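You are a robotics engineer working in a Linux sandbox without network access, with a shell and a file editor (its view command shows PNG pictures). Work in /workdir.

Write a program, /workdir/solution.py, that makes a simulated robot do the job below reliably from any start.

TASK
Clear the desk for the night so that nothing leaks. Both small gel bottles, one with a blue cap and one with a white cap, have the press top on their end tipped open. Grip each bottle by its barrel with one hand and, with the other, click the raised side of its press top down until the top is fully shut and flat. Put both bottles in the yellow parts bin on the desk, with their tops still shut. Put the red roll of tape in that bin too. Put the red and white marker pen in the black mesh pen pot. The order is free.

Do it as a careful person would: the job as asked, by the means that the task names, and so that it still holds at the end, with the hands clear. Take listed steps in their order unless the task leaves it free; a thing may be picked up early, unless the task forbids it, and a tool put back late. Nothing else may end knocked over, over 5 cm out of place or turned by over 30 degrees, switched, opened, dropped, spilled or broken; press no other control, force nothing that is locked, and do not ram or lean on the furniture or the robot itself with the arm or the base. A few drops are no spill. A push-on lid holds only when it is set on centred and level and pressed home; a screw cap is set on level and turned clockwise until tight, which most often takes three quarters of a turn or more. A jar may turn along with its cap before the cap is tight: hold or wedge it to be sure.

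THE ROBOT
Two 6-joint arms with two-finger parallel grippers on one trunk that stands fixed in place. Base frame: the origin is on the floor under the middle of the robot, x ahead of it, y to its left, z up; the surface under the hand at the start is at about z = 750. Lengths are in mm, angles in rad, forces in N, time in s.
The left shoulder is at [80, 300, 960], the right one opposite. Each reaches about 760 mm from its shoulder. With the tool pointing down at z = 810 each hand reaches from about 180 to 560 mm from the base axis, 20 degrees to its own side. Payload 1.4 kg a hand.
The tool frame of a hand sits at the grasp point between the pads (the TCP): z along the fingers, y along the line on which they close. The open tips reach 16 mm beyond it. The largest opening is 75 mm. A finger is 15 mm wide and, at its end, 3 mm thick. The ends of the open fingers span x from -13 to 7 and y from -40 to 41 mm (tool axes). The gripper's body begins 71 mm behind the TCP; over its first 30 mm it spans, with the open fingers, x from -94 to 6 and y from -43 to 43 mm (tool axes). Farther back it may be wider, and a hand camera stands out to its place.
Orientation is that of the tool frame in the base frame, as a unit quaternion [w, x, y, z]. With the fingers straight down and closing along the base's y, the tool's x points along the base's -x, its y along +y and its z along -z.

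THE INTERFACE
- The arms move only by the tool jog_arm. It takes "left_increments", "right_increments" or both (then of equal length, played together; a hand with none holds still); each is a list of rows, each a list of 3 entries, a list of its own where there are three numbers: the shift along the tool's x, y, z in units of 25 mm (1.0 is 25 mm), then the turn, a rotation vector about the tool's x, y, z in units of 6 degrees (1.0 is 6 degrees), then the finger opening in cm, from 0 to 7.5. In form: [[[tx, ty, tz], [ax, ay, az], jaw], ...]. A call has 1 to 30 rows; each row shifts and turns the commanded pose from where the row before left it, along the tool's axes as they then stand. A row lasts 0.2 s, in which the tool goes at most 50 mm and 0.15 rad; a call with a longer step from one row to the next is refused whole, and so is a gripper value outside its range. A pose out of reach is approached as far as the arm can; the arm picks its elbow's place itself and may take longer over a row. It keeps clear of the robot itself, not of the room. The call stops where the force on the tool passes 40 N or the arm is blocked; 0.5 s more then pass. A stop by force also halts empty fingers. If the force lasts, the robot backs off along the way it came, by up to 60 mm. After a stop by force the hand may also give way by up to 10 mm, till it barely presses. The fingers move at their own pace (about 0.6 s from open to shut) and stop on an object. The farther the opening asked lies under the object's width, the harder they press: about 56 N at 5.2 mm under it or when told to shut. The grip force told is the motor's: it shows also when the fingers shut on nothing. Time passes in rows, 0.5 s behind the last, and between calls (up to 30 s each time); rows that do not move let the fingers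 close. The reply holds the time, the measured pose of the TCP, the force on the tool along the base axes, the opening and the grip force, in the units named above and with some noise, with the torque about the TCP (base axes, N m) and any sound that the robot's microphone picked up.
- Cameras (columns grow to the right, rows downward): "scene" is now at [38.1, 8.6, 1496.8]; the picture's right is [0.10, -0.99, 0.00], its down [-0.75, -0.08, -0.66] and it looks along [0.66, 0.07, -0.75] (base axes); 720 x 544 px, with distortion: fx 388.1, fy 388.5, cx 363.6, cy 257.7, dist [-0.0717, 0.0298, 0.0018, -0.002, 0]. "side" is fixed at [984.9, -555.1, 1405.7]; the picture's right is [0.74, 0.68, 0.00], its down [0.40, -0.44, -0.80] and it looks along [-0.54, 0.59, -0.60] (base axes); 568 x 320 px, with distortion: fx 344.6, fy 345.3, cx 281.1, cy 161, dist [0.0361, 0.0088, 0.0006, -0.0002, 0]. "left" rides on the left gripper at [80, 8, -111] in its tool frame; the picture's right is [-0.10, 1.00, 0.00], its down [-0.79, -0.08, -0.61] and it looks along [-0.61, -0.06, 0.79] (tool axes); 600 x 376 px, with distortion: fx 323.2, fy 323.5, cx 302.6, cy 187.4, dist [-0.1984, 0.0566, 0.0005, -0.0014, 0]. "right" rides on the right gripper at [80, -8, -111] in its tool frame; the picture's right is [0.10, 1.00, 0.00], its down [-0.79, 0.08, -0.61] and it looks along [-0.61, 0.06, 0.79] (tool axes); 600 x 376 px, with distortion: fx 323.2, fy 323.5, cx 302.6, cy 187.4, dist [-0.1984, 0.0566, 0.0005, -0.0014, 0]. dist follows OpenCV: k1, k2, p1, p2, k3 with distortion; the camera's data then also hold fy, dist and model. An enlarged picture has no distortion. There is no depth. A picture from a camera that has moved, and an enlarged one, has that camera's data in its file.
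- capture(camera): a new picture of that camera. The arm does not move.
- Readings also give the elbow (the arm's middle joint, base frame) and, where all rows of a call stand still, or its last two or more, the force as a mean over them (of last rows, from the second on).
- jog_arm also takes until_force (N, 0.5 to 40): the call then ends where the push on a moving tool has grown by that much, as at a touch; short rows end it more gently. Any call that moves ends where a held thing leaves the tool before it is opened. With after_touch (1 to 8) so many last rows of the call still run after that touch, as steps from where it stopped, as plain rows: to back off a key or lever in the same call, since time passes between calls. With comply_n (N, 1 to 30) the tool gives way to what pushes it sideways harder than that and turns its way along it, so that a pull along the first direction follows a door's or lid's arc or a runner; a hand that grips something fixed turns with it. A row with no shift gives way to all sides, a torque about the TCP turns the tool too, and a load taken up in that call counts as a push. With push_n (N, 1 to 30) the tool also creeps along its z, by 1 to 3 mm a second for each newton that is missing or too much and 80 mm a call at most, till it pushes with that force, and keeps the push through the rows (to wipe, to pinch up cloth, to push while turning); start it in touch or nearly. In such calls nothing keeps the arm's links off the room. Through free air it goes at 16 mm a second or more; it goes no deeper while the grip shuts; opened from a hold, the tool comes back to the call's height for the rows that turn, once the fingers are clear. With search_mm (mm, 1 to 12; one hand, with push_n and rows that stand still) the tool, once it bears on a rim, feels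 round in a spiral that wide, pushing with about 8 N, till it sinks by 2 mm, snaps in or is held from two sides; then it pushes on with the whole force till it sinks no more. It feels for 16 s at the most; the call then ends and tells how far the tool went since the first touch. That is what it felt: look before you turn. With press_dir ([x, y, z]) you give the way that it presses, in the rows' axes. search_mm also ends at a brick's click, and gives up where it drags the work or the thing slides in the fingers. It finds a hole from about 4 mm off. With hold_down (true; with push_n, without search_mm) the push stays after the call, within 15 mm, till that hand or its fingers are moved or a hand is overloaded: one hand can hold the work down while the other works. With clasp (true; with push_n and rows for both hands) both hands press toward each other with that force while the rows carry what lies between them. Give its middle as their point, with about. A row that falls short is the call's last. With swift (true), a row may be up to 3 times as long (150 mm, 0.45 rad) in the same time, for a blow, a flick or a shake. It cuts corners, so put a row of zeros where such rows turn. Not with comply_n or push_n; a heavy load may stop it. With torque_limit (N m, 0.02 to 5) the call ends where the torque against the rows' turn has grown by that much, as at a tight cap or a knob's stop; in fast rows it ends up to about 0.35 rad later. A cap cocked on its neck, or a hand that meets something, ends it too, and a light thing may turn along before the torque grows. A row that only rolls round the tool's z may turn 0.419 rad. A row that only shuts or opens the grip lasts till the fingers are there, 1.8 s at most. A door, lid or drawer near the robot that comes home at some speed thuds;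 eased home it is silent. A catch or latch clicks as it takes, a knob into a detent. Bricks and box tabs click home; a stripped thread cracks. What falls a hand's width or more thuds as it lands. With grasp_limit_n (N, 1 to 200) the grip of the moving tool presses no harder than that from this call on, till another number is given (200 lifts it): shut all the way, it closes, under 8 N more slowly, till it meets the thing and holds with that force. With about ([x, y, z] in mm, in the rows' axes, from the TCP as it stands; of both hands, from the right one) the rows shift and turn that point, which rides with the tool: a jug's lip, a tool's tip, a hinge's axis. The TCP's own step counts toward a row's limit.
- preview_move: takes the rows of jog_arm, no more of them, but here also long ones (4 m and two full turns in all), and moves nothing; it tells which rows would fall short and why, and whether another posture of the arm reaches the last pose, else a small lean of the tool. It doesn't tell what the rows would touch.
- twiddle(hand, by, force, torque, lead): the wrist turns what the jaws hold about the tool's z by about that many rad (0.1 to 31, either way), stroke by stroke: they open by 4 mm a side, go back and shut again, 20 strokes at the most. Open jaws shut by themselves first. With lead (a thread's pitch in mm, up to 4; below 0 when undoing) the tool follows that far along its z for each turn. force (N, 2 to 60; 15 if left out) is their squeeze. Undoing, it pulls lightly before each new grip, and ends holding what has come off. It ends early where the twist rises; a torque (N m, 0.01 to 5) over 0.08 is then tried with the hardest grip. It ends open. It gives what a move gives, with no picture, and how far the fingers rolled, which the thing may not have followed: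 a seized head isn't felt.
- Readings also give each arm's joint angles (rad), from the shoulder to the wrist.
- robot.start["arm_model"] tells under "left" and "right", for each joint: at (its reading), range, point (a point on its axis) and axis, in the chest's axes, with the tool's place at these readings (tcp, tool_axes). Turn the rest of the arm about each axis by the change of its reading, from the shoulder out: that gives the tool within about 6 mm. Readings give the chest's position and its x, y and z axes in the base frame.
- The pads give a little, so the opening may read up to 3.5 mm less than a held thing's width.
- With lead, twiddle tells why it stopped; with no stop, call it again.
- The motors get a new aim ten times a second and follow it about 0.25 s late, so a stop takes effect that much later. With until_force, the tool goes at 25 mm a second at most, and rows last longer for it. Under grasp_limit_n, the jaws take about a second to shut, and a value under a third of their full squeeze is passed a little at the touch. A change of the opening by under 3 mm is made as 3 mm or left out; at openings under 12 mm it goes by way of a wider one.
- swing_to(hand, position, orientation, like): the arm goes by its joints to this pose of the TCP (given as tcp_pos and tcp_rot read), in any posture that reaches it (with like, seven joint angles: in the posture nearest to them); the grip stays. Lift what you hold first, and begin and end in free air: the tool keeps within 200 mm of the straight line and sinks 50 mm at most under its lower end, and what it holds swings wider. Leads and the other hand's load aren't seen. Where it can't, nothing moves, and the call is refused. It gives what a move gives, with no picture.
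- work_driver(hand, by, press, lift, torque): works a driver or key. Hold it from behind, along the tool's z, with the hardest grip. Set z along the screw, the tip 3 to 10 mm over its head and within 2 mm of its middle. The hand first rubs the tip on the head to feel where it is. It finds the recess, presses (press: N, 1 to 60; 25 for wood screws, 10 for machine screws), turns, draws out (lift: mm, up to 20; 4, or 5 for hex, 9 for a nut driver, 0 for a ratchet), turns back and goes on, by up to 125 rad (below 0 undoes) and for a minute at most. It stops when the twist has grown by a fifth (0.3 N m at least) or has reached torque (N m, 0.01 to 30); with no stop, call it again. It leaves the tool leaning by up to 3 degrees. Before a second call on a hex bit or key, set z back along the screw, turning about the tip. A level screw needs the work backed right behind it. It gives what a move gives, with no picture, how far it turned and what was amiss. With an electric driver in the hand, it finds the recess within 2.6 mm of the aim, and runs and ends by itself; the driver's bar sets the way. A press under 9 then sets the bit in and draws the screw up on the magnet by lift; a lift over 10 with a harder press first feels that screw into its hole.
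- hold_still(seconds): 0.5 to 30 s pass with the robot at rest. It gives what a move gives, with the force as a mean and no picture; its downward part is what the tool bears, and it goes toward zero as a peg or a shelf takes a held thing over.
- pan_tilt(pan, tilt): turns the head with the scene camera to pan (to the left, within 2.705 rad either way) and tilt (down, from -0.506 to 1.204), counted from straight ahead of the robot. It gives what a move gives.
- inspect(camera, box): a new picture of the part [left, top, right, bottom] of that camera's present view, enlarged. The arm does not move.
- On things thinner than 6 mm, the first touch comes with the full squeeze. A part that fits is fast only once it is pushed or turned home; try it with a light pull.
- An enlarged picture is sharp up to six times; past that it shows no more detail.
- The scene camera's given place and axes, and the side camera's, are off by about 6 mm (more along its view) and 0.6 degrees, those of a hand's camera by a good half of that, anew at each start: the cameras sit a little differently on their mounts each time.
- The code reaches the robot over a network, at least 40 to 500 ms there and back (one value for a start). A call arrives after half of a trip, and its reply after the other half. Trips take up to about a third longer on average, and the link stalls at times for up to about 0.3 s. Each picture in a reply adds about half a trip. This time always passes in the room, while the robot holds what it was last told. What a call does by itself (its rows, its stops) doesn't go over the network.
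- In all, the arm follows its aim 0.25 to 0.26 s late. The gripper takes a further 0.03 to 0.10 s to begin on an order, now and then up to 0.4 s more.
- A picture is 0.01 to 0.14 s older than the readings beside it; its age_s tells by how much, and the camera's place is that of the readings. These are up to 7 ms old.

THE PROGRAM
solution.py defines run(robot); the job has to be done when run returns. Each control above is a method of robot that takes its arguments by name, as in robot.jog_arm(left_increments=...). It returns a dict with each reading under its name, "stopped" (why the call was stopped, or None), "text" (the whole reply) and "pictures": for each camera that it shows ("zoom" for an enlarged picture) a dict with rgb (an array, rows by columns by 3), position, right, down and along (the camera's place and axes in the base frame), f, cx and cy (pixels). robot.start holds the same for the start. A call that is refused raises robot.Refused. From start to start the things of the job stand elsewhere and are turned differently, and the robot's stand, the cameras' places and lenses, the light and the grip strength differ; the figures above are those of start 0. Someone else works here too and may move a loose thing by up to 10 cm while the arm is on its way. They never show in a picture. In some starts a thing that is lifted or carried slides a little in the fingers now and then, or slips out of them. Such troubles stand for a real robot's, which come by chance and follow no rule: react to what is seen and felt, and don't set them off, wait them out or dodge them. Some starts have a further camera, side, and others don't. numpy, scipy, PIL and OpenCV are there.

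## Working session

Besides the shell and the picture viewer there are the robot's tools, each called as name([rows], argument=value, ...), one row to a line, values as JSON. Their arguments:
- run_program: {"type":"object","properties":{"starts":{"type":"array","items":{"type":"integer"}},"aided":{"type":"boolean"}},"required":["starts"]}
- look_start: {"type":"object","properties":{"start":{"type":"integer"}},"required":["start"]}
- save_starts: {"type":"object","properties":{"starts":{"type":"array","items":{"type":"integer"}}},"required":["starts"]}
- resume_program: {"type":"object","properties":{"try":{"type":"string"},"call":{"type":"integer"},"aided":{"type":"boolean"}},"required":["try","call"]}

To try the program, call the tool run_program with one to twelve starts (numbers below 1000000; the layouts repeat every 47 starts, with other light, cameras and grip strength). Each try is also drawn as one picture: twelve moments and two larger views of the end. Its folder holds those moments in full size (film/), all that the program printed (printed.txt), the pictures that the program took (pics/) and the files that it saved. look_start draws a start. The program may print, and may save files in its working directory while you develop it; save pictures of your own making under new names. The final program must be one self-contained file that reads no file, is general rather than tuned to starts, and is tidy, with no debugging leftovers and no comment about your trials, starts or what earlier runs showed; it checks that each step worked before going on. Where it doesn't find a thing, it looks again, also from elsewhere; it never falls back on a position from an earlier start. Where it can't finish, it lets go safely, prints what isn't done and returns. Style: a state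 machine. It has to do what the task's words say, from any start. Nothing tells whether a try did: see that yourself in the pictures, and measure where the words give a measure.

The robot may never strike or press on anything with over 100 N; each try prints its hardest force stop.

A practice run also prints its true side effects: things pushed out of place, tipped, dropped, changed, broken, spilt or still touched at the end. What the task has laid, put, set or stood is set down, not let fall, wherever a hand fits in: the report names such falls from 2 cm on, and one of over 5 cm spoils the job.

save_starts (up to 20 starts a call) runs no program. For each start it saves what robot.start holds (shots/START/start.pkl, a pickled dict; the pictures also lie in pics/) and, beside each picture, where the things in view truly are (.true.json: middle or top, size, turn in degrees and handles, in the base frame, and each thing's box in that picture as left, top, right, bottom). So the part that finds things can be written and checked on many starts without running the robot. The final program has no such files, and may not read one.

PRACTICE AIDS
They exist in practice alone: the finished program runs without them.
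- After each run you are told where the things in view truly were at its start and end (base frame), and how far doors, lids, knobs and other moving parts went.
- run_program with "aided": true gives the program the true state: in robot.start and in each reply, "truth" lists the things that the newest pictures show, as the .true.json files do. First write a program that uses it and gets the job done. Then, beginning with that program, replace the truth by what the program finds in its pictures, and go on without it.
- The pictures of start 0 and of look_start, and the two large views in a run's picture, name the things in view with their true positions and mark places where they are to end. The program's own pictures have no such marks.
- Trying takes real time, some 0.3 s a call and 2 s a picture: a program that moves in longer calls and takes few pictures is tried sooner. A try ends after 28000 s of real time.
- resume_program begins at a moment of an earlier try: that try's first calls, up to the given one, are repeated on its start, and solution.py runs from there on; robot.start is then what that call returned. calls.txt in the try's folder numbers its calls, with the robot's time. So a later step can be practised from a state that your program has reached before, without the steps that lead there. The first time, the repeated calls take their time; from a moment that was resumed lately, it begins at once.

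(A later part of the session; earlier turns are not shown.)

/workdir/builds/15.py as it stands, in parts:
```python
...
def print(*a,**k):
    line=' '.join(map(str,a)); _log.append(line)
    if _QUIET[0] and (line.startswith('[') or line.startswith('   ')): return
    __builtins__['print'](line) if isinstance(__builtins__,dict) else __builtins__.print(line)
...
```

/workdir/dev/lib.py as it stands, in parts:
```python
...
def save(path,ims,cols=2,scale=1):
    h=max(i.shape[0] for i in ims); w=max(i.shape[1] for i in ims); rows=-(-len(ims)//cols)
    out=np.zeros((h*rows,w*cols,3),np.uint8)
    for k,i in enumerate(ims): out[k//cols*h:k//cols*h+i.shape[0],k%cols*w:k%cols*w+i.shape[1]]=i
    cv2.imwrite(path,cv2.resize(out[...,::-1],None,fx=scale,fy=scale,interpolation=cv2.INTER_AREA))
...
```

run_program(starts=[130,131,132,133,134,136,140,141,142,143,144,145], aided=false)

```text
start 130: the program ran to its end; ended at 548 s after 380 calls; force stops 0; side effects: none; picture: runs/038_start130/film.png
truly, at the start (base frame, mm): hand gel bottle middle [683.0, -249.0, 794.0], turned 176.0 degrees; blue press top middle [683.0, -249.0, 850.0], turned to 20.0 degrees (shut 0.0, open 20.0); parts bin middle [732.0, 165.0, 812.0], turned -71.0 degrees; nearly empty gel bottle middle [431.0, -54.0, 794.0], turned 119.0 degrees; white press top middle [431.0, -54.0, 850.0], turned to 20.0 degrees (shut 0.0, open 20.0); insulating tape middle [364.0, 231.0, 759.0], turned -55.0 degrees; marker pen middle [559.0, -177.0, 759.0], turned 143.0 degrees; pen pot middle [556.0, 50.0, 799.0], turned -148.0 degrees; rechargeable battery middle [359.0, 400.0, 778.0], turned 140.0 degrees; rechargeable battery middle [385.0, 426.0, 778.0], turned 29.0 degrees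; rechargeable battery middle [334.0, 426.0, 778.0], turned 103.0 degrees; rechargeable battery middle [359.0, 451.0, 778.0], turned -8.0 degrees; battery rack middle [346.0, 438.0, 761.0], turned -45.0 degrees; rechargeable battery middle [308.0, 451.0, 778.0], turned 66.0 degrees; large steel washer middle [559.0, 346.0, 752.0], turned -45.0 degrees; rechargeable battery middle [334.0, 477.0, 778.0], turned -45.0 degrees
truly, at the end (base frame, mm): hand gel bottle middle [743.0, 149.0, 798.0], turned 5.0 degrees; blue press top middle [743.0, 149.0, 854.0], turned to 0.0 degrees (shut 0.0, open 20.0); parts bin middle [730.0, 152.0, 812.0], turned -72.0 degrees; nearly empty gel bottle middle [806.0, 175.0, 798.0], turned 9.0 degrees; white press top middle [806.0, 175.0, 854.0], turned to 0.0 degrees (shut 0.0, open 20.0); insulating tape middle [678.0, 141.0, 763.0], turned 0.0 degrees; marker pen middle [562.0, 66.0, 820.0], turned 117.0 degrees; pen pot middle [556.0, 50.0, 799.0], turned -148.0 degrees; rechargeable battery middle [359.0, 400.0, 778.0], turned 140.0 degrees; rechargeable battery middle [385.0, 426.0, 778.0], turned 29.0 degrees; rechargeable battery middle [334.0, 426.0, 778.0], turned 103.0 degrees; rechargeable battery middle [359.0, 451.0, 778.0], turned -8.0 degrees; rechargeable battery middle [308.0, 451.0, 778.0], turned 66.0 degrees; rechargeable battery middle [334.0, 477.0, 778.0], turned -45.0 degrees; test button middle [442.0, 491.0, 786.0], slid to -0.0 (shut 0.0, open 2.0); battery tester lid middle [478.0, 527.0, 806.0], turned to -0.0 degrees (shut 0.0, open 125.0)
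truly, parts that move: blue press top turns from 0 (shut) to 20 (open) degrees: 20 at the start, -0 to 20 on the way, 0 at the end; white press top turns from 0 (shut) to 20 (open) degrees: 20 at the start, -0 to 20 on the way, 0 at the end; test button slides from 0 (shut) to 2 (open) mm: -0 at the start, -0 to -0 on the way, -0 at the end; battery tester lid turns from 0 (shut) to 125 (open) degrees: -0 at the start, -0 to -0 on the way, -0 at the end

start 131: the program ran to its end; ended at 662 s after 439 calls; force stops 0; side effects: none; picture: runs/038_start131/film.png
truly, at the start (base frame, mm): hand gel bottle middle [458.0, -248.0, 794.0], turned 7.0 degrees; blue press top middle [458.0, -248.0, 850.0], turned to 20.0 degrees (shut 0.0, open 20.0); parts bin middle [724.0, -63.0, 812.0], turned -63.0 degrees; nearly empty gel bottle middle [360.0, 101.0, 794.0], turned -164.0 degrees; white press top middle [360.0, 101.0, 850.0], turned to 20.0 degrees (shut 0.0, open 20.0); insulating tape middle [495.0, 291.0, 759.0], turned 95.0 degrees; marker pen middle [397.0, -9.0, 759.0], turned -13.0 degrees; pen pot middle [591.0, 124.0, 799.0], turned 165.0 degrees; gel bottle cap middle [458.0, -248.0, 836.0], turned 7.0 degrees; white gel bottle cap middle [360.0, 101.0, 836.0], turned -164.0 degrees; rechargeable battery middle [587.0, 315.0, 778.0], turned 58.0 degrees; rechargeable battery middle [587.0, 279.0, 778.0], turned 95.0 degrees; rechargeable battery middle [587.0, 351.0, 778.0], turned 21.0 degrees; battery rack middle [605.0, 315.0, 761.0], turned -90.0 degrees; rechargeable battery middle [623.0, 315.0, 778.0], turned -53.0 degrees; rechargeable battery middle [623.0, 279.0, 778.0], turned -16.0 degrees
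truly, at the end (base frame, mm): hand gel bottle middle [721.0, -45.0, 798.0], turned 39.0 degrees; blue press top middle [721.0, -45.0, 854.0], turned to 0.0 degrees (shut 0.0, open 20.0); parts bin middle [717.0, -53.0, 812.0], turned -62.0 degrees; nearly empty gel bottle middle [630.0, -71.0, 798.0], turned 48.0 degrees; white press top middle [630.0, -71.0, 854.0], turned to 0.0 degrees (shut 0.0, open 20.0); insulating tape middle [691.0, -88.0, 763.0], turned 106.0 degrees; marker pen middle [608.0, 127.0, 820.0], turned 1.0 degrees; pen pot middle [591.0, 124.0, 799.0], turned 165.0 degrees; rechargeable battery middle [587.0, 351.0, 778.0], turned 21.0 degrees; rechargeable battery middle [587.0, 315.0, 778.0], turned 58.0 degrees; rechargeable battery middle [587.0, 279.0, 778.0], turned 95.0 degrees; rechargeable battery middle [623.0, 351.0, 778.0], turned -90.0 degrees; rechargeable battery middle [623.0, 315.0, 778.0], turned -53.0 degrees; battery rack middle [605.0, 315.0, 761.0], turned -90.0 degrees; circuit board middle [605.0, 495.0, 757.0], turned -90.0 degrees; rechargeable battery middle [623.0, 279.0, 778.0], turned -16.0 degrees
truly, parts that move: blue press top turns from 0 (shut) to 20 (open) degrees: 20 at the start, -0 to 20 on the way, 0 at the end; white press top turns from 0 (shut) to 20 (open) degrees: 20 at the start, -0 to 20 on the way, 0 at the end; test button slides from 0 (shut) to 2 (open) mm: -0 at the start, -0 to -0 on the way, -0 at the end

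start 132: the program ran to its end; ended at 560 s after 372 calls; force stops 0; side effects: none; picture: runs/038_start132/film.png
truly, at the start (base frame, mm): hand gel bottle middle [585.0, -146.0, 794.0], turned -102.0 degrees; blue press top middle [585.0, -146.0, 850.0], turned to 20.0 degrees (shut 0.0, open 20.0); parts bin middle [698.0, 162.0, 812.0], turned 71.0 degrees; nearly empty gel bottle middle [472.0, 48.0, 794.0], turned 178.0 degrees; white press top middle [472.0, 48.0, 850.0], turned to 20.0 degrees (shut 0.0, open 20.0); insulating tape middle [264.0, 279.0, 759.0], turned -148.0 degrees; marker pen middle [561.0, 1.0, 759.0], turned 96.0 degrees; pen pot middle [576.0, 368.0, 799.0], turned -124.0 degrees; rechargeable battery middle [395.0, 436.0, 778.0], turned 140.0 degrees; rechargeable battery middle [420.0, 461.0, 778.0], turned 29.0 degrees; rechargeable battery middle [369.0, 461.0, 778.0], turned 103.0 degrees; battery rack middle [382.0, 474.0, 761.0], turned -45.0 degrees; rechargeable battery middle [395.0, 486.0, 778.0], turned -8.0 degrees; rechargeable battery middle [344.0, 486.0, 778.0], turned 66.0 degrees; rechargeable battery middle [369.0, 512.0, 778.0], turned -45.0 degrees; gel bottle cap middle [585.0, -146.0, 836.0], turned -102.0 degrees
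truly, at the end (base frame, mm): hand gel bottle middle [701.0, 162.0, 798.0], turned -25.0 degrees; blue press top middle [701.0, 162.0, 854.0], turned to 0.0 degrees (shut 0.0, open 20.0); parts bin middle [704.0, 156.0, 812.0], turned 70.0 degrees; nearly empty gel bottle middle [783.0, 125.0, 798.0], turned -20.0 degrees; white press top middle [783.0, 125.0, 854.0], turned to 0.0 degrees (shut 0.0, open 20.0); insulating tape middle [648.0, 147.0, 763.0], turned -70.0 degrees; marker pen middle [567.0, 383.0, 821.0], turned 127.0 degrees; pen pot middle [576.0, 368.0, 799.0], turned -124.0 degrees; rechargeable battery middle [395.0, 436.0, 778.0], turned 140.0 degrees; rechargeable battery middle [369.0, 461.0, 778.0], turned 103.0 degrees; rechargeable battery middle [420.0, 461.0, 778.0], turned 29.0 degrees; rechargeable battery middle [395.0, 486.0, 778.0], turned -8.0 degrees; rechargeable battery middle [344.0, 486.0, 778.0], turned 66.0 degrees; rechargeable battery middle [369.0, 512.0, 778.0], turned -45.0 degrees; battery rack middle [382.0, 474.0, 761.0], turned -45.0 degrees; test button middle [477.0, 527.0, 786.0], slid to -0.0 (shut 0.0, open 2.0)
truly, parts that move: blue press top turns from 0 (shut) to 20 (open) degrees: 20 at the start, -0 to 20 on the way, 0 at the end; white press top turns from 0 (shut) to 20 (open) degrees: 20 at the start, -0 to 20 on the way, 0 at the end; test button slides from 0 (shut) to 2 (open) mm: -0 at the start, -0 to -0 on the way, -0 at the end; battery tester lid turns from 0 (shut) to 125 (open) degrees: -0 at the start, -0 to -0 on the way, -0 at the end

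start 133: the program ran to its end; ended at 885 s after 617 calls; force stops 0; side effects: none; picture: runs/038_start133/film.png
truly, at the start (base frame, mm): hand gel bottle middle [716.0, -175.0, 794.0], turned 96.0 degrees; blue press top middle [716.0, -175.0, 850.0], turned to 20.0 degrees (shut 0.0, open 20.0); parts bin middle [834.0, 243.0, 812.0], turned -126.0 degrees; nearly empty gel bottle middle [598.0, 35.0, 794.0], turned -52.0 degrees; white press top middle [597.0, 35.0, 850.0], turned to 20.0 degrees (shut 0.0, open 20.0); insulating tape middle [381.0, 207.0, 759.0], turned 88.0 degrees; marker pen middle [566.0, -69.0, 759.0], turned 7.0 degrees; pen pot middle [629.0, 343.0, 799.0], turned -33.0 degrees; rechargeable battery middle [359.0, 330.0, 778.0], turned 140.0 degrees; rechargeable battery middle [385.0, 355.0, 778.0], turned 29.0 degrees; rechargeable battery middle [334.0, 355.0, 778.0], turned 103.0 degrees; rechargeable battery middle [359.0, 380.0, 778.0], turned -8.0 degrees; battery rack middle [346.0, 368.0, 761.0], turned -45.0 degrees; rechargeable battery middle [308.0, 380.0, 778.0], turned 66.0 degrees; test button middle [442.0, 421.0, 786.0], slid to -0.0 (shut 0.0, open 2.0); rechargeable battery middle [334.0, 406.0, 778.0], turned -45.0 degrees
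truly, at the end (base frame, mm): hand gel bottle middle [833.0, 232.0, 798.0], turned -44.0 degrees; blue press top middle [833.0, 232.0, 854.0], turned to 0.0 degrees (shut 0.0, open 20.0); parts bin middle [827.0, 236.0, 812.0], turned -128.0 degrees; nearly empty gel bottle middle [791.0, 312.0, 798.0], turned 18.0 degrees; white press top middle [791.0, 312.0, 854.0], turned to 0.0 degrees (shut 0.0, open 20.0); insulating tape middle [780.0, 263.0, 763.0], turned 14.0 degrees; marker pen middle [620.0, 350.0, 821.0], turned -61.0 degrees; pen pot middle [629.0, 343.0, 799.0], turned -33.0 degrees; battery tester lid middle [478.0, 457.0, 806.0], turned to -0.0 degrees (shut 0.0, open 125.0); test button middle [442.0, 421.0, 786.0], slid to -0.0 (shut 0.0, open 2.0); rechargeable battery middle [359.0, 380.0, 778.0], turned -8.0 degrees; rechargeable battery middle [334.0, 406.0, 778.0], turned -45.0 degrees; rechargeable battery middle [385.0, 355.0, 778.0], turned 29.0 degrees; rechargeable battery middle [334.0, 355.0, 778.0], turned 103.0 degrees; battery charger lid middle [380.0, 542.0, 807.0], turned to -0.0 degrees (shut 0.0, open 125.0); rechargeable battery middle [308.0, 380.0, 778.0], turned 66.0 degrees
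truly, parts that move: blue press top turns from 0 (shut) to 20 (open) degrees: 20 at the start, -0 to 20 on the way, 0 at the end; white press top turns from 0 (shut) to 20 (open) degrees: 20 at the start, -0 to 20 on the way, 0 at the end; test button slides from 0 (shut) to 2 (open) mm: -0 at the start, -0 to -0 on the way, -0 at the end; battery tester lid turns from 0 (shut) to 125 (open) degrees: -0 at the start, -0 to -0 on the way, -0 at the end; battery charger lid turns from 0 (shut) to 125 (open) degrees: -0 at the start, -0 to -0 on the way, -0 at the end
trouble: the blue bottle slid in the right hand
trouble: the right arm was stopped: stopped (right hand): the held thing left the tool; the commanded pose is now the measured one
trouble: the right arm was stopped: something is in its way

start 134: the program ran to its end; ended at 484 s after 329 calls; force stops 0; side effects: none; picture: runs/038_start134/film.png
truly, at the start (base frame, mm): hand gel bottle middle [704.0, -161.0, 794.0], turned 25.0 degrees; blue press top middle [704.0, -161.0, 850.0], turned to 20.0 degrees (shut 0.0, open 20.0); parts bin middle [697.0, 164.0, 812.0], turned -165.0 degrees; nearly empty gel bottle middle [410.0, 8.0, 794.0], turned -3.0 degrees; white press top middle [410.0, 8.0, 850.0], turned to 20.0 degrees (shut 0.0, open 20.0); insulating tape middle [286.0, 172.0, 759.0], turned 123.0 degrees; marker pen middle [563.0, -6.0, 759.0], turned -8.0 degrees; pen pot middle [424.0, 226.0, 799.0], turned 33.0 degrees; rechargeable battery middle [359.0, 400.0, 778.0], turned 140.0 degrees; rechargeable battery middle [385.0, 426.0, 778.0], turned 29.0 degrees; rechargeable battery middle [334.0, 426.0, 778.0], turned 103.0 degrees; large steel washer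 middle [523.0, 311.0, 752.0], turned -45.0 degrees; rechargeable battery middle [359.0, 451.0, 778.0], turned -8.0 degrees; battery rack middle [346.0, 438.0, 761.0], turned -45.0 degrees; rechargeable battery middle [308.0, 451.0, 778.0], turned 66.0 degrees; rechargeable battery middle [334.0, 477.0, 778.0], turned -45.0 degrees
truly, at the end (base frame, mm): hand gel bottle middle [695.0, 172.0, 798.0], turned -175.0 degrees; blue press top middle [695.0, 172.0, 854.0], turned to 0.0 degrees (shut 0.0, open 20.0); parts bin middle [697.0, 164.0, 812.0], turned -165.0 degrees; nearly empty gel bottle middle [720.0, 120.0, 798.0], turned -166.0 degrees; white press top middle [720.0, 120.0, 854.0], turned to 0.0 degrees (shut 0.0, open 20.0); insulating tape middle [694.0, 227.0, 763.0], turned 134.0 degrees; marker pen middle [421.0, 222.0, 821.0], turned -75.0 degrees; pen pot middle [424.0, 226.0, 799.0], turned 33.0 degrees; rechargeable battery middle [359.0, 400.0, 778.0], turned 140.0 degrees; rechargeable battery middle [385.0, 426.0, 778.0], turned 29.0 degrees; rechargeable battery middle [334.0, 426.0, 778.0], turned 103.0 degrees; rechargeable battery middle [359.0, 451.0, 778.0], turned -8.0 degrees; rechargeable battery middle [308.0, 451.0, 778.0], turned 66.0 degrees; test button middle [442.0, 491.0, 786.0], slid to -0.0 (shut 0.0, open 2.0); rechargeable battery middle [334.0, 477.0, 778.0], turned -45.0 degrees; battery tester lid middle [478.0, 527.0, 806.0], turned to -0.0 degrees (shut 0.0, open 125.0)
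truly, parts that move: blue press top turns from 0 (shut) to 20 (open) degrees: 20 at the start, -0 to 20 on the way, 0 at the end; white press top turns from 0 (shut) to 20 (open) degrees: 20 at the start, -0 to 20 on the way, 0 at the end; test button slides from 0 (shut) to 2 (open) mm: -0 at the start, -0 to -0 on the way, -0 at the end; battery tester lid turns from 0 (shut) to 125 (open) degrees: -0 at the start, -0 to -0 on the way, -0 at the end

start 136: the program ran to its end; ended at 619 s after 437 calls; force stops 0; side effects: none; picture: runs/038_start136/film.png
truly, at the start (base frame, mm): hand gel bottle middle [732.0, -120.0, 794.0], turned 43.0 degrees; blue press top middle [732.0, -120.0, 850.0], turned to 20.0 degrees (shut 0.0, open 20.0); parts bin middle [752.0, 110.0, 812.0], turned -151.0 degrees; nearly empty gel bottle middle [514.0, 173.0, 794.0], turned 35.0 degrees; white press top middle [514.0, 173.0, 850.0], turned to 20.0 degrees (shut 0.0, open 20.0); insulating tape middle [354.0, 316.0, 759.0], turned 121.0 degrees; marker pen middle [617.0, -87.0, 759.0], turned 134.0 degrees; pen pot middle [473.0, 366.0, 799.0], turned -10.0 degrees; rechargeable battery middle [395.0, 436.0, 778.0], turned 140.0 degrees; white gel bottle cap middle [514.0, 173.0, 836.0], turned 35.0 degrees; rechargeable battery middle [420.0, 461.0, 778.0], turned 29.0 degrees; rechargeable battery middle [369.0, 461.0, 778.0], turned 103.0 degrees; battery rack middle [382.0, 474.0, 761.0], turned -45.0 degrees; rechargeable battery middle [395.0, 486.0, 778.0], turned -8.0 degrees; rechargeable battery middle [344.0, 486.0, 778.0], turned 66.0 degrees; rechargeable battery middle [369.0, 512.0, 778.0], turned -45.0 degrees
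truly, at the end (base frame, mm): hand gel bottle middle [688.0, 173.0, 798.0], turned -92.0 degrees; blue press top middle [688.0, 173.0, 854.0], turned to 0.0 degrees (shut 0.0, open 20.0); parts bin middle [755.0, 115.0, 812.0], turned -150.0 degrees; nearly empty gel bottle middle [757.0, 113.0, 798.0], turned -46.0 degrees; white press top middle [757.0, 113.0, 854.0], turned to 0.0 degrees (shut 0.0, open 20.0); insulating tape middle [744.0, 174.0, 763.0], turned 61.0 degrees; marker pen middle [471.0, 361.0, 821.0], turned -53.0 degrees; pen pot middle [473.0, 366.0, 799.0], turned -10.0 degrees; rechargeable battery middle [395.0, 436.0, 778.0], turned 140.0 degrees; rechargeable battery middle [369.0, 461.0, 778.0], turned 103.0 degrees; rechargeable battery middle [420.0, 461.0, 778.0], turned 29.0 degrees; rechargeable battery middle [395.0, 486.0, 778.0], turned -8.0 degrees; rechargeable battery middle [344.0, 486.0, 778.0], turned 66.0 degrees; rechargeable battery middle [369.0, 512.0, 778.0], turned -45.0 degrees; battery rack middle [382.0, 474.0, 761.0], turned -45.0 degrees; test button middle [477.0, 527.0, 786.0], slid to -0.0 (shut 0.0, open 2.0)
truly, parts that move: blue press top turns from 0 (shut) to 20 (open) degrees: 20 at the start, -0 to 20 on the way, 0 at the end; white press top turns from 0 (shut) to 20 (open) degrees: 20 at the start, -0 to 20 on the way, 0 at the end; test button slides from 0 (shut) to 2 (open) mm: -0 at the start, -0 to -0 on the way, -0 at the end; battery tester lid turns from 0 (shut) to 125 (open) degrees: -0 at the start, -0 to -0 on the way, -0 at the end

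start 140: the program ran to its end; ended at 818 s after 570 calls; force stops 0; side effects: none; picture: runs/038_start140/film.png
truly, at the start (base frame, mm): hand gel bottle middle [694.0, -114.0, 794.0], turned -60.0 degrees; blue press top middle [694.0, -114.0, 850.0], turned to 20.0 degrees (shut 0.0, open 20.0); parts bin middle [815.0, 310.0, 812.0], turned 53.0 degrees; nearly empty gel bottle middle [461.0, 129.0, 794.0], turned 131.0 degrees; white press top middle [461.0, 129.0, 850.0], turned to 20.0 degrees (shut 0.0, open 20.0); insulating tape middle [390.0, 211.0, 759.0], turned 79.0 degrees; marker pen middle [569.0, -22.0, 759.0], turned 3.0 degrees; pen pot middle [564.0, 254.0, 799.0], turned -35.0 degrees; rechargeable battery middle [359.0, 400.0, 778.0], turned 140.0 degrees; rechargeable battery middle [385.0, 426.0, 778.0], turned 29.0 degrees; rechargeable battery middle [334.0, 426.0, 778.0], turned 103.0 degrees; rechargeable battery middle [359.0, 451.0, 778.0], turned -8.0 degrees; white gel bottle cap middle [461.0, 129.0, 836.0], turned 131.0 degrees; battery rack middle [346.0, 438.0, 761.0], turned -45.0 degrees; rechargeable battery middle [308.0, 451.0, 778.0], turned 66.0 degrees; rechargeable battery middle [334.0, 477.0, 778.0], turned -45.0 degrees
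truly, at the end (base frame, mm): hand gel bottle middle [832.0, 289.0, 798.0], turned 29.0 degrees; blue press top middle [832.0, 289.0, 854.0], turned to 0.0 degrees (shut 0.0, open 20.0); parts bin middle [813.0, 297.0, 812.0], turned 46.0 degrees; nearly empty gel bottle middle [871.0, 231.0, 798.0], turned 127.0 degrees; white press top middle [871.0, 231.0, 854.0], turned to 0.0 degrees (shut 0.0, open 20.0); insulating tape middle [810.0, 337.0, 763.0], turned -126.0 degrees; marker pen middle [572.0, 267.0, 819.0], turned -123.0 degrees; pen pot middle [564.0, 254.0, 799.0], turned -35.0 degrees; rechargeable battery middle [359.0, 400.0, 778.0], turned 140.0 degrees; rechargeable battery middle [385.0, 426.0, 778.0], turned 29.0 degrees; rechargeable battery middle [334.0, 426.0, 778.0], turned 103.0 degrees; rechargeable battery middle [359.0, 451.0, 778.0], turned -8.0 degrees; rechargeable battery middle [308.0, 451.0, 778.0], turned 66.0 degrees; test button middle [442.0, 491.0, 786.0], slid to -0.0 (shut 0.0, open 2.0); rechargeable battery middle [334.0, 477.0, 778.0], turned -45.0 degrees; battery tester lid middle [478.0, 527.0, 806.0], turned to -0.0 degrees (shut 0.0, open 125.0)
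truly, parts that move: blue press top turns from 0 (shut) to 20 (open) degrees: 20 at the start, -0 to 20 on the way, 0 at the end; white press top turns from 0 (shut) to 20 (open) degrees: 20 at the start, -0 to 20 on the way, 0 at the end; test button slides from 0 (shut) to 2 (open) mm: -0 at the start, -0 to -0 on the way, -0 at the end; battery tester lid turns from 0 (shut) to 125 (open) degrees: -0 at the start, -0 to -0 on the way, -0 at the end

start 141: the program ran to its end; ended at 618 s after 402 calls; force stops 0; side effects: none; picture: runs/038_start141/film.png
truly, at the start (base frame, mm): hand gel bottle middle [460.0, -241.0, 794.0], turned 152.0 degrees; blue press top middle [460.0, -241.0, 850.0], turned to 20.0 degrees (shut 0.0, open 20.0); parts bin middle [688.0, -98.0, 812.0], turned 123.0 degrees; nearly empty gel bottle middle [461.0, 109.0, 794.0], turned -15.0 degrees; white press top middle [461.0, 109.0, 850.0], turned to 20.0 degrees (shut 0.0, open 20.0); insulating tape middle [533.0, 287.0, 759.0], turned -173.0 degrees; marker pen middle [475.0, -59.0, 759.0], turned 53.0 degrees; pen pot middle [674.0, 137.0, 799.0], turned 102.0 degrees; gel bottle cap middle [460.0, -241.0, 836.0], turned 152.0 degrees; white gel bottle cap middle [461.0, 109.0, 836.0], turned -15.0 degrees; rechargeable battery middle [687.0, 379.0, 778.0], turned 95.0 degrees; rechargeable battery middle [687.0, 415.0, 778.0], turned 58.0 degrees; rechargeable battery middle [687.0, 451.0, 778.0], turned 21.0 degrees; battery rack middle [705.0, 415.0, 761.0], turned -90.0 degrees; rechargeable battery middle [723.0, 379.0, 778.0], turned -16.0 degrees; rechargeable battery middle [723.0, 415.0, 778.0], turned -53.0 degrees
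truly, at the end (base frame, mm): hand gel bottle middle [708.0, -94.0, 798.0], turned -21.0 degrees; blue press top middle [708.0, -94.0, 854.0], turned to 0.0 degrees (shut 0.0, open 20.0); parts bin middle [688.0, -105.0, 812.0], turned 121.0 degrees; nearly empty gel bottle middle [764.0, -66.0, 798.0], turned 17.0 degrees; white press top middle [764.0, -66.0, 854.0], turned to 0.0 degrees (shut 0.0, open 20.0); insulating tape middle [642.0, -118.0, 763.0], turned 135.0 degrees; marker pen middle [689.0, 140.0, 819.0], turned 5.0 degrees; pen pot middle [674.0, 137.0, 799.0], turned 102.0 degrees; rechargeable battery middle [687.0, 379.0, 778.0], turned 95.0 degrees; rechargeable battery middle [687.0, 415.0, 778.0], turned 58.0 degrees; rechargeable battery middle [687.0, 451.0, 778.0], turned 21.0 degrees; parts scale tare button middle [494.0, -710.0, 769.0], slid to -0.0 (shut 0.0, open 2.0); parts scale middle [580.0, -655.0, 759.0], turned -90.0 degrees
truly, parts that move: blue press top turns from 0 (shut) to 20 (open) degrees: 20 at the start, -0 to 20 on the way, 0 at the end; white press top turns from 0 (shut) to 20 (open) degrees: 20 at the start, -0 to 20 on the way, 0 at the end; parts scale tare button slides from 0 (shut) to 2 (open) mm: -0 at the start, -0 to -0 on the way, -0 at the end; test button slides from 0 (shut) to 2 (open) mm: -0 at the start, -0 to -0 on the way, -0 at the end

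start 142: the program ran to its end; ended at 738 s after 460 calls; force stops 0; side effects: none; picture: runs/038_start142/film.png
truly, at the start (base frame, mm): hand gel bottle middle [649.0, -68.0, 794.0], turned -81.0 degrees; blue press top middle [649.0, -68.0, 850.0], turned to 20.0 degrees (shut 0.0, open 20.0); parts bin middle [781.0, 249.0, 812.0], turned 93.0 degrees; nearly empty gel bottle middle [554.0, 38.0, 794.0], turned 31.0 degrees; white press top middle [554.0, 38.0, 850.0], turned to 20.0 degrees (shut 0.0, open 20.0); insulating tape middle [309.0, 268.0, 759.0], turned -160.0 degrees; marker pen middle [427.0, 139.0, 759.0], turned 110.0 degrees; pen pot middle [479.0, 348.0, 799.0], turned -145.0 degrees; rechargeable battery middle [359.0, 400.0, 778.0], turned 140.0 degrees; rechargeable battery middle [385.0, 426.0, 778.0], turned 29.0 degrees; rechargeable battery middle [334.0, 426.0, 778.0], turned 103.0 degrees; rechargeable battery middle [359.0, 451.0, 778.0], turned -8.0 degrees; battery rack middle [346.0, 438.0, 761.0], turned -45.0 degrees; rechargeable battery middle [308.0, 451.0, 778.0], turned 66.0 degrees; rechargeable battery middle [334.0, 477.0, 778.0], turned -45.0 degrees; test button middle [442.0, 491.0, 786.0], slid to -0.0 (shut 0.0, open 2.0)
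truly, at the end (base frame, mm): hand gel bottle middle [784.0, 244.0, 798.0], turned -66.0 degrees; blue press top middle [784.0, 244.0, 854.0], turned to 0.0 degrees (shut 0.0, open 20.0); parts bin middle [777.0, 243.0, 812.0], turned 93.0 degrees; nearly empty gel bottle middle [864.0, 240.0, 798.0], turned -5.0 degrees; white press top middle [864.0, 240.0, 854.0], turned to 0.0 degrees (shut 0.0, open 20.0); insulating tape middle [713.0, 246.0, 763.0], turned -153.0 degrees; marker pen middle [481.0, 351.0, 821.0], turned 30.0 degrees; pen pot middle [479.0, 348.0, 799.0], turned -144.0 degrees; rechargeable battery middle [359.0, 400.0, 778.0], turned 140.0 degrees; rechargeable battery middle [385.0, 426.0, 778.0], turned 29.0 degrees; rechargeable battery middle [334.0, 426.0, 778.0], turned 103.0 degrees; rechargeable battery middle [359.0, 451.0, 778.0], turned -8.0 degrees; rechargeable battery middle [308.0, 451.0, 778.0], turned 66.0 degrees; rechargeable battery middle [334.0, 477.0, 778.0], turned -45.0 degrees; test button middle [442.0, 491.0, 786.0], slid to -0.0 (shut 0.0, open 2.0); battery tester lid middle [478.0, 527.0, 806.0], turned to -0.0 degrees (shut 0.0, open 125.0)
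truly, parts that move: blue press top turns from 0 (shut) to 20 (open) degrees: 20 at the start, 0 to 20 on the way, 0 at the end; white press top turns from 0 (shut) to 20 (open) degrees: 20 at the start, -0 to 20 on the way, 0 at the end; test button slides from 0 (shut) to 2 (open) mm: -0 at the start, -0 to -0 on the way, -0 at the end; battery tester lid turns from 0 (shut) to 125 (open) degrees: -0 at the start, -0 to -0 on the way, -0 at the end

start 143: the program ran to its end; ended at 549 s after 411 calls; force stops 0; side effects: none; picture: runs/038_start143/film.png
truly, at the start (base frame, mm): hand gel bottle middle [623.0, -177.0, 794.0], turned -107.0 degrees; blue press top middle [623.0, -177.0, 850.0], turned to 20.0 degrees (shut 0.0, open 20.0); parts bin middle [795.0, 98.0, 812.0], turned 125.0 degrees; nearly empty gel bottle middle [523.0, -75.0, 794.0], turned 4.0 degrees; white press top middle [523.0, -75.0, 850.0], turned to 20.0 degrees (shut 0.0, open 20.0); insulating tape middle [373.0, 92.0, 759.0], turned -117.0 degrees; marker pen middle [611.0, -54.0, 759.0], turned -32.0 degrees; pen pot middle [534.0, 267.0, 799.0], turned -124.0 degrees; rechargeable battery middle [430.0, 400.0, 778.0], turned 140.0 degrees; rechargeable battery middle [404.0, 426.0, 778.0], turned 103.0 degrees; rechargeable battery middle [455.0, 426.0, 778.0], turned 29.0 degrees; rechargeable battery middle [379.0, 451.0, 778.0], turned 66.0 degrees; battery rack middle [417.0, 438.0, 761.0], turned -45.0 degrees; rechargeable battery middle [430.0, 451.0, 778.0], turned -8.0 degrees; rechargeable battery middle [404.0, 477.0, 778.0], turned -45.0 degrees; test button middle [513.0, 491.0, 786.0], slid to -0.0 (shut 0.0, open 2.0)
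truly, at the end (base frame, mm): hand gel bottle middle [823.0, 123.0, 798.0], turned -56.0 degrees; blue press top middle [823.0, 123.0, 854.0], turned to 0.0 degrees (shut 0.0, open 20.0); parts bin middle [802.0, 103.0, 812.0], turned 126.0 degrees; nearly empty gel bottle middle [775.0, 83.0, 798.0], turned -48.0 degrees; white press top middle [775.0, 83.0, 854.0], turned to 0.0 degrees (shut 0.0, open 20.0); insulating tape middle [869.0, 147.0, 763.0], turned 180.0 degrees; marker pen middle [545.0, 281.0, 821.0], turned -130.0 degrees; pen pot middle [534.0, 267.0, 799.0], turned -124.0 degrees; rechargeable battery middle [404.0, 426.0, 778.0], turned 103.0 degrees; rechargeable battery middle [430.0, 400.0, 778.0], turned 140.0 degrees; rechargeable battery middle [379.0, 451.0, 778.0], turned 66.0 degrees; rechargeable battery middle [430.0, 451.0, 778.0], turned -8.0 degrees; rechargeable battery middle [455.0, 426.0, 778.0], turned 29.0 degrees; rechargeable battery middle [404.0, 477.0, 778.0], turned -45.0 degrees; battery rack middle [417.0, 438.0, 761.0], turned -45.0 degrees; test button middle [513.0, 491.0, 786.0], slid to -0.0 (shut 0.0, open 2.0)
truly, parts that move: blue press top turns from 0 (shut) to 20 (open) degrees: 20 at the start, -0 to 20 on the way, 0 at the end; white press top turns from 0 (shut) to 20 (open) degrees: 20 at the start, -0 to 20 on the way, 0 at the end; test button slides from 0 (shut) to 2 (open) mm: -0 at the start, -0 to -0 on the way, -0 at the end; battery tester lid turns from 0 (shut) to 125 (open) degrees: -0 at the start, -0 to -0 on the way, -0 at the end

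start 144: the program ran to its end; ended at 535 s after 376 calls; force stops 0; side effects: none; picture: runs/038_start144/film.png
truly, at the start (base frame, mm): hand gel bottle middle [556.0, -57.0, 794.0], turned 2.0 degrees; blue press top middle [556.0, -57.0, 850.0], turned to 20.0 degrees (shut 0.0, open 20.0); parts bin middle [645.0, 83.0, 812.0], turned 36.0 degrees; nearly empty gel bottle middle [396.0, 164.0, 794.0], turned -28.0 degrees; white press top middle [396.0, 164.0, 850.0], turned to 20.0 degrees (shut 0.0, open 20.0); insulating tape middle [296.0, 132.0, 759.0], turned -15.0 degrees; marker pen middle [410.0, 48.0, 759.0], turned -23.0 degrees; pen pot middle [571.0, 296.0, 799.0], turned 171.0 degrees; white gel bottle cap middle [396.0, 164.0, 836.0], turned -28.0 degrees; rechargeable battery middle [359.0, 400.0, 778.0], turned 140.0 degrees; rechargeable battery middle [385.0, 426.0, 778.0], turned 29.0 degrees; rechargeable battery middle [334.0, 426.0, 778.0], turned 103.0 degrees; rechargeable battery middle [359.0, 451.0, 778.0], turned -8.0 degrees; battery rack middle [346.0, 438.0, 761.0], turned -45.0 degrees; rechargeable battery middle [308.0, 451.0, 778.0], turned 66.0 degrees; rechargeable battery middle [334.0, 477.0, 778.0], turned -45.0 degrees
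truly, at the end (base frame, mm): hand gel bottle middle [610.0, 125.0, 798.0], turned -58.0 degrees; blue press top middle [610.0, 125.0, 854.0], turned to 0.0 degrees (shut 0.0, open 20.0); parts bin middle [647.0, 75.0, 812.0], turned 35.0 degrees; nearly empty gel bottle middle [645.0, 83.0, 798.0], turned -54.0 degrees; white press top middle [645.0, 83.0, 854.0], turned to 0.0 degrees (shut 0.0, open 20.0); insulating tape middle [710.0, 27.0, 763.0], turned 14.0 degrees; marker pen middle [550.0, 290.0, 821.0], turned 38.0 degrees; pen pot middle [571.0, 296.0, 799.0], turned 171.0 degrees; rechargeable battery middle [359.0, 400.0, 778.0], turned 140.0 degrees; rechargeable battery middle [385.0, 426.0, 778.0], turned 29.0 degrees; rechargeable battery middle [334.0, 426.0, 778.0], turned 103.0 degrees; rechargeable battery middle [359.0, 451.0, 778.0], turned -8.0 degrees; rechargeable battery middle [308.0, 451.0, 778.0], turned 66.0 degrees; test button middle [442.0, 491.0, 786.0], slid to -0.0 (shut 0.0, open 2.0); rechargeable battery middle [334.0, 477.0, 778.0], turned -45.0 degrees; battery tester lid middle [478.0, 527.0, 806.0], turned to -0.0 degrees (shut 0.0, open 125.0)
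truly, parts that move: blue press top turns from 0 (shut) to 20 (open) degrees: 20 at the start, -0 to 20 on the way, 0 at the end; white press top turns from 0 (shut) to 20 (open) degrees: 20 at the start, -0 to 20 on the way, 0 at the end; test button slides from 0 (shut) to 2 (open) mm: -0 at the start, -0 to -0 on the way, -0 at the end; battery tester lid turns from 0 (shut) to 125 (open) degrees: -0 at the start, -0 to -0 on the way, -0 at the end

start 145: the program ran to its end; ended at 531 s after 370 calls; force stops 0; side effects: none; picture: runs/038_start145/film.png
truly, at the start (base frame, mm): hand gel bottle middle [700.0, -68.0, 794.0], turned -42.0 degrees; blue press top middle [700.0, -68.0, 850.0], turned to 20.0 degrees (shut 0.0, open 20.0); parts bin middle [739.0, 264.0, 812.0], turned 36.0 degrees; nearly empty gel bottle middle [453.0, 120.0, 794.0], turned 64.0 degrees; white press top middle [453.0, 120.0, 850.0], turned to 20.0 degrees (shut 0.0, open 20.0); insulating tape middle [324.0, 236.0, 759.0], turned -39.0 degrees; marker pen middle [597.0, 88.0, 759.0], turned -32.0 degrees; pen pot middle [511.0, 357.0, 799.0], turned 83.0 degrees; rechargeable battery middle [359.0, 400.0, 778.0], turned 140.0 degrees; rechargeable battery middle [385.0, 426.0, 778.0], turned 29.0 degrees; rechargeable battery middle [334.0, 426.0, 778.0], turned 103.0 degrees; rechargeable battery middle [359.0, 451.0, 778.0], turned -8.0 degrees; battery rack middle [346.0, 438.0, 761.0], turned -45.0 degrees; white gel bottle cap middle [453.0, 120.0, 836.0], turned 64.0 degrees; rechargeable battery middle [308.0, 451.0, 778.0], turned 66.0 degrees; rechargeable battery middle [334.0, 477.0, 778.0], turned -45.0 degrees
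truly, at the end (base frame, mm): hand gel bottle middle [748.0, 242.0, 798.0], turned 25.0 degrees; blue press top middle [748.0, 242.0, 854.0], turned to 0.0 degrees (shut 0.0, open 20.0); parts bin middle [740.0, 252.0, 812.0], turned 35.0 degrees; nearly empty gel bottle middle [792.0, 187.0, 798.0], turned -36.0 degrees; white press top middle [792.0, 187.0, 854.0], turned to 0.0 degrees (shut 0.0, open 20.0); insulating tape middle [711.0, 299.0, 763.0], turned -24.0 degrees; marker pen middle [512.0, 353.0, 821.0], turned 71.0 degrees; pen pot middle [511.0, 357.0, 799.0], turned 83.0 degrees; rechargeable battery middle [359.0, 400.0, 778.0], turned 140.0 degrees; rechargeable battery middle [385.0, 426.0, 778.0], turned 29.0 degrees; rechargeable battery middle [334.0, 426.0, 778.0], turned 103.0 degrees; rechargeable battery middle [359.0, 451.0, 778.0], turned -8.0 degrees; rechargeable battery middle [308.0, 451.0, 778.0], turned 66.0 degrees; test button middle [442.0, 491.0, 786.0], slid to -0.0 (shut 0.0, open 2.0); rechargeable battery middle [334.0, 477.0, 778.0], turned -45.0 degrees; battery tester lid middle [478.0, 527.0, 806.0], turned to -0.0 degrees (shut 0.0, open 125.0)
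truly, parts that move: blue press top turns from 0 (shut) to 20 (open) degrees: 20 at the start, -0 to 20 on the way, 0 at the end; white press top turns from 0 (shut) to 20 (open) degrees: 20 at the start, -0 to 20 on the way, 0 at the end; test button slides from 0 (shut) to 2 (open) mm: -0 at the start, -0 to -0 on the way, -0 at the end; battery tester lid turns from 0 (shut) to 125 (open) degrees: -0 at the start, -0 to -0 on the way, -0 at the end
```

```bash
cd /workdir
grep -n -E "^BIN|BIN_" src/c_shapes.py | head; python3 - <<'E'
import numpy as np
D={130:((732,165,-71),(730,152,-72),(743,149),(806,175),(678,141),(562,66),(556,50)),
131:((724,-63,-63),(717,-53,-62),(721,-45),(630,-71),(691,-88),(608,127),(591,124)),
132:((698,162,71),(704,156,70),(701,162),(783,125),(648,147),(567,383),(576,368)),
133:((834,243,-126),(827,236,-128),(833,232),(791,312),(780,263),(620,350),(629,343)),
134:((697,164,-165),(697,164,-165),(695,172),(720,120),(694,227),(421,222),(424,226)),
136:((752,110,-151),(755,115,-150),(688,173),(757,113),(744,174),(471,361),(473,366)),
140:((815,310,53),(813,297,46),(832,289),(871,231),(810,337),(572,267),(564,254)),
141:((688,-98,123),(688,-105,121),(708,-94),(764,-66),(642,-118),(689,140),(674,137)),
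142:((781,249,93),(777,243,93),(784,244),(864,240),(713,246),(481,351),(479,348)),
143:((795,98,125),(802,103,126),(823,123),(775,83),(869,147),(545,281),(534,267)),
144:((645,83,36),(647,75,35),(610,125),(645,83),(710,27),(550,290),(571,296)),
145:((739,264,36),(740,252,35),(748,242),(792,187),(711,299),(512,353),(511,357))}
for s,(b0,b,*t) in D.items():
    a=np.radians(b[2]);R=np.array([[np.cos(a),np.sin(a)],[-np.sin(a),np.cos(a)]])
    print(s,'bin moved %.0f mm %d deg'%(np.hypot(b[0]-b0[0],b[1]-b0[1]),b[2]-b0[2]),[ (R@(np.array(p)-b[:2])).round().astype(int).tolist() for p in t[:3]],'marker off %.0f'%np.hypot(*(np.array(t[3])-t[4])))
E
ls runs/038_start133 runs/038_start133/film; cat runs/038_start133/printed.txt
```

```text
130 bin moved 13 mm -1 deg [[7, 11], [2, 79], [-6, -53]] marker off 17
131 bin moved 12 mm 1 deg [[-5, 7], [-25, -85], [19, -39]] marker off 17
132 bin moved 8 mm -1 deg [[5, 5], [-2, -85], [-28, 50]] marker off 17
133 bin moved 10 mm -2 deg [[-1, 7], [-38, -75], [8, -54]] marker off 11
134 bin moved 0 mm 0 deg [[0, -8], [-11, 48], [-13, -62]] marker off 5
136 bin moved 6 mm 1 deg [[29, -84], [-1, 3], [-20, -57]] marker off 5
140 bin moved 13 mm -7 deg [[7, -19], [-7, -88], [27, 30]] marker off 15
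141 bin moved 7 mm -2 deg [[-1, -23], [-6, -85], [13, 46]] marker off 15
142 bin moved 7 mm 0 deg [[1, -7], [-8, -87], [6, 64]] marker off 4
143 bin moved 9 mm 1 deg [[4, -29], [0, 34], [-4, -80]] marker off 18
144 bin moved 8 mm -1 deg [[-2, 62], [3, 8], [24, -75]] marker off 22
145 bin moved 12 mm -1 deg [[1, -13], [5, -83], [3, 55]] marker off 4
runs/038_start133:
calls.txt
film
film.png
pics
printed.txt
solution.py

runs/038_start133/film:
00_0s.png
01_32s.png
02_87s.png
03_110s.png
04_152s.png
05_192s.png
06_276s.png
07_356s.png
08_494s.png
09_615s.png
10_800s.png
11_885s.png
trouble: the blue bottle slid in the right hand
trouble: the right arm was stopped: stopped (right hand): the held thing left the tool; the commanded pose is now the measured one
trouble: the right arm was stopped: something is in its way
```

View /workdir/runs/038_start133/film.png

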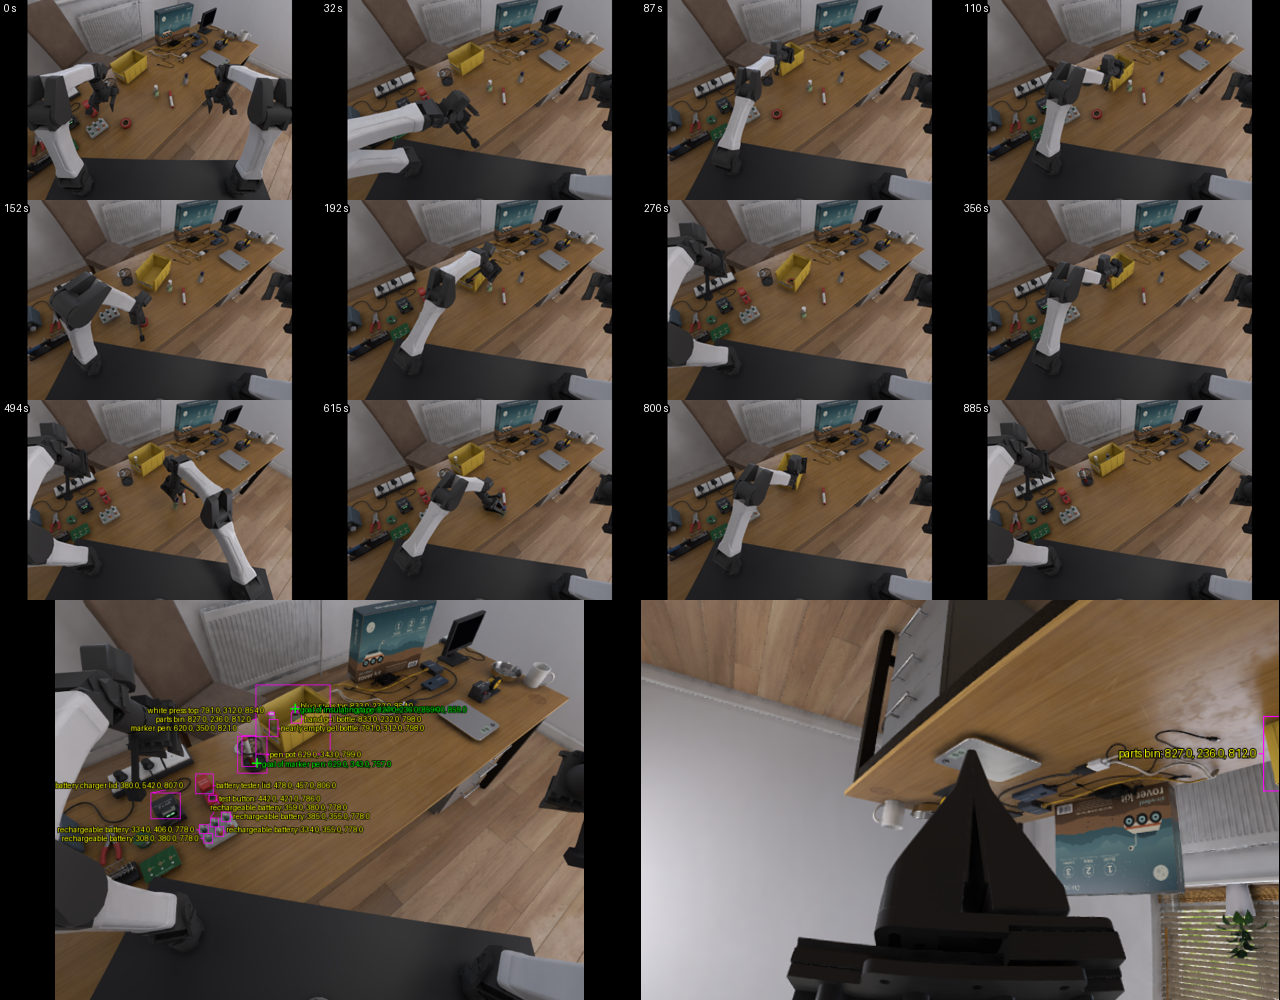

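```bash
cd /workdir && head -3 runs/038_start133/calls.txt | cut -c1-300; grep -n -i -E "stopped|left the tool|thud" runs/038_start133/calls.txt | cut -c1-300 | head; awk 'NR>=300 && NR<=400' runs/038_start133/calls.txt | cut -c1-90 | grep -v swing_to | head -50; ls runs/038_start133/pics | grep png | tr '\n' ' '; grep -n -E "^(BIN|POT|CAP|BOTTLE|TAPE)" src/c_shapes.py
```

```text
1 1.4 s pan_tilt
2 1.5 s capture
3 2.8 s swing_to
329 469.6 s jog_arm
333 476.4 s jog_arm
335 477.4 s inspect
336 494.4 s jog_arm
338 495.4 s capture
346 505.0 s jog_arm
355 513.9 s jog_arm
361 523.1 s jog_arm
363 524.0 s inspect
364 524.8 s inspect
365 526.7 s inspect
366 527.7 s inspect
367 544.4 s jog_arm
369 545.4 s capture
375 553.1 s jog_arm
378 556.6 s jog_arm
380 557.6 s capture
387 564.4 s jog_arm
391 567.1 s capture
392 572.6 s jog_arm
394 573.6 s inspect
395 582.9 s jog_arm
397 583.9 s capture
000_left.png 000_right.png 000_scene.png 000_side.png 002_scene.png 010_zoom.png 014_left.png 018_left.png 025_right.png 029_right.png 033_zoom.png 037_left.png 038_zoom.png 084_zoom.png 088_left.png 089_zoom.png 092_zoom.png 093_zoom.png 095_zoom.png 099_left.png 111_left.png 130_left.png 134_zoom.png 138_left.png 153_left.png 165_left.png 168_zoom.png 172_right.png 184_zoom.png 210_zoom.png 213_left.png 225_left.png 226_zoom.png 244_left.png 247_zoom.png 248_zoom.png 252_left.png 253_zoom.png 294_zoom.png 298_right.png 373_zoom.png 377_right.png 403_zoom.png 404_zoom.png 405_zoom.png 406_zoom.png 409_right.png 421_right.png 432_right.png 435_zoom.png 439_left.png 452_zoom.png 476_zoom.png 479_left.png 480_zoom.png 518_zoom.png 521_left.png 522_zoom.png 549_zoom.png 552_left.png 564_left.png 565_zoom.png 584_left.png 587_zoom.png 590_left.png 591_zoom.png 632_zoom.png 636_left.png 648_left.png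 663_left.png 666_zoom.png 4:CAP_TOP, CAP_RADIUS = 57.0, 11.5
```

```bash
cd /workdir && python3 - <<'E'
from PIL import Image, ImageDraw
names=['294_zoom','298_right','373_zoom','377_right','403_zoom','404_zoom','405_zoom','406_zoom','409_right','421_right','432_right','435_zoom']
W,H=400,280
im=Image.new('RGB',(4*W,3*H))
for i,n in enumerate(names):
    a=Image.open(f'runs/038_start133/pics/{n}.png').convert('RGB'); a.thumbnail((W,H)); im.paste(a,((i%4)*W,(i//4)*H)); ImageDraw.Draw(im).text(((i%4)*W+3,(i//4)*H+3),n,fill='cyan')
im.save('view/s133.png')
E
sed -n 1,20p src/c_shapes.py; sed -n 255,365p runs/038_start133/calls.txt | awk '{printf "%s:%s:%s ", $1,$2,substr($4,1,3)}'
```

```text
# ------------------------------------------------------ shapes and clearance

CAP_TOP, CAP_RADIUS = 57.0, 11.5
FINGER_PROFILE = ((16, -5, 3), (8, -12, 4.5), (0, -18, 6.5), (-10, -25, 10), (-20, -34, 14),
                  (-33, -55, 25), (-46, -94, 36), (-58, -94, 36))


def hand_balls(side, jaw):
    """The hand as balls (x, y, z, radius) in the tool frame."""
    balls = []
    for z, edge, thick in FINGER_PROFILE:
        for s in (1, -1):
            if z > -15:
                balls += [(x, s * (jaw / 2 + thick), z, 0) for x in np.linspace(7, edge, 2 + (z < 5))]
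                balls += [(x, s * jaw / 2, z, 0) for x in (7, edge)]
            else:
                r = thick / 2
                balls += [(x, s * (jaw / 2 + r), z, r) for x in np.linspace(10 - r, edge + r - 3, 4)]
    balls += [(x, y, -70, 15) for x in np.linspace(-82, -6, 5) for y in (-33, -11, 11, 33)]
255:372.8:swi 256:373.7:swi 257:374.5:swi 258:378.8:jog 259:379.6:swi 260:379.7:ins 261:398.2:jog 262:399.1:swi 263:399.3:cap 264:400.6:swi 265:401.4:swi 266:402.3:swi 267:403.1:swi 268:404.0:swi 269:404.9:swi 270:405.7:swi 271:406.6:swi 272:410.0:jog 273:410.9:swi 274:412.2:swi 275:413.6:swi 276:414.9:swi 277:415.8:swi 278:416.7:swi 279:418.0:swi 280:418.9:swi 281:419.7:swi 282:420.5:swi 283:421.9:swi 284:422.7:swi 285:423.6:swi 286:424.4:swi 287:425.2:swi 288:426.6:swi 289:427.4:swi 290:428.3:swi 291:429.1:swi 292:429.9:swi 293:431.3:swi 294:432.6:swi 295:434.0:swi 296:434.8:swi 297:435.6:swi 298:436.5:swi 299:437.3:swi 300:438.7:swi 301:440.0:swi 302:441.4:swi 303:442.7:swi 304:444.0:swi 305:444.9:swi 306:445.7:swi 307:446.6:swi 308:447.4:swi 309:448.2:swi 310:449.1:swi 311:450.4:swi 312:451.2:swi 313:452.1:swi 314:452.9:swi 315:454.3:swi 316:455.1:swi 317:456.0:swi 318:457.3:swi 319:458.7:swi 320:459.5:swi 321:460.9:swi 322:462.2:swi 323:463.6:swi 324:464.9:swi 325:465.8:swi 326:466.7:swi 327:467.5:swi 328:468.4:swi 329:469.6:jog 330:470.5:swi 331:471.3:swi 332:472.2:swi 333:476.4:jog 334:477.2:swi 335:477.4:ins 336:494.4:jog 337:495.3:swi 338:495.4:cap 339:497.0:swi 340:497.9:swi 341:498.8:swi 342:499.6:swi 343:500.5:swi 344:501.3:swi 345:502.1:swi 346:505.0:jog 347:506.1:swi 348:507.4:swi 349:508.3:swi 350:509.2:swi 351:510.1:swi 352:510.9:swi 353:511.8:swi 354:512.6:swi 355:513.9:jog 356:514.8:swi 357:515.6:swi 358:516.5:swi 359:517.4:swi 360:518.2:swi 361:523.1:jog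 362:523.9:swi 363:524.0:ins 364:524.8:ins 365:526.7:ins 
```

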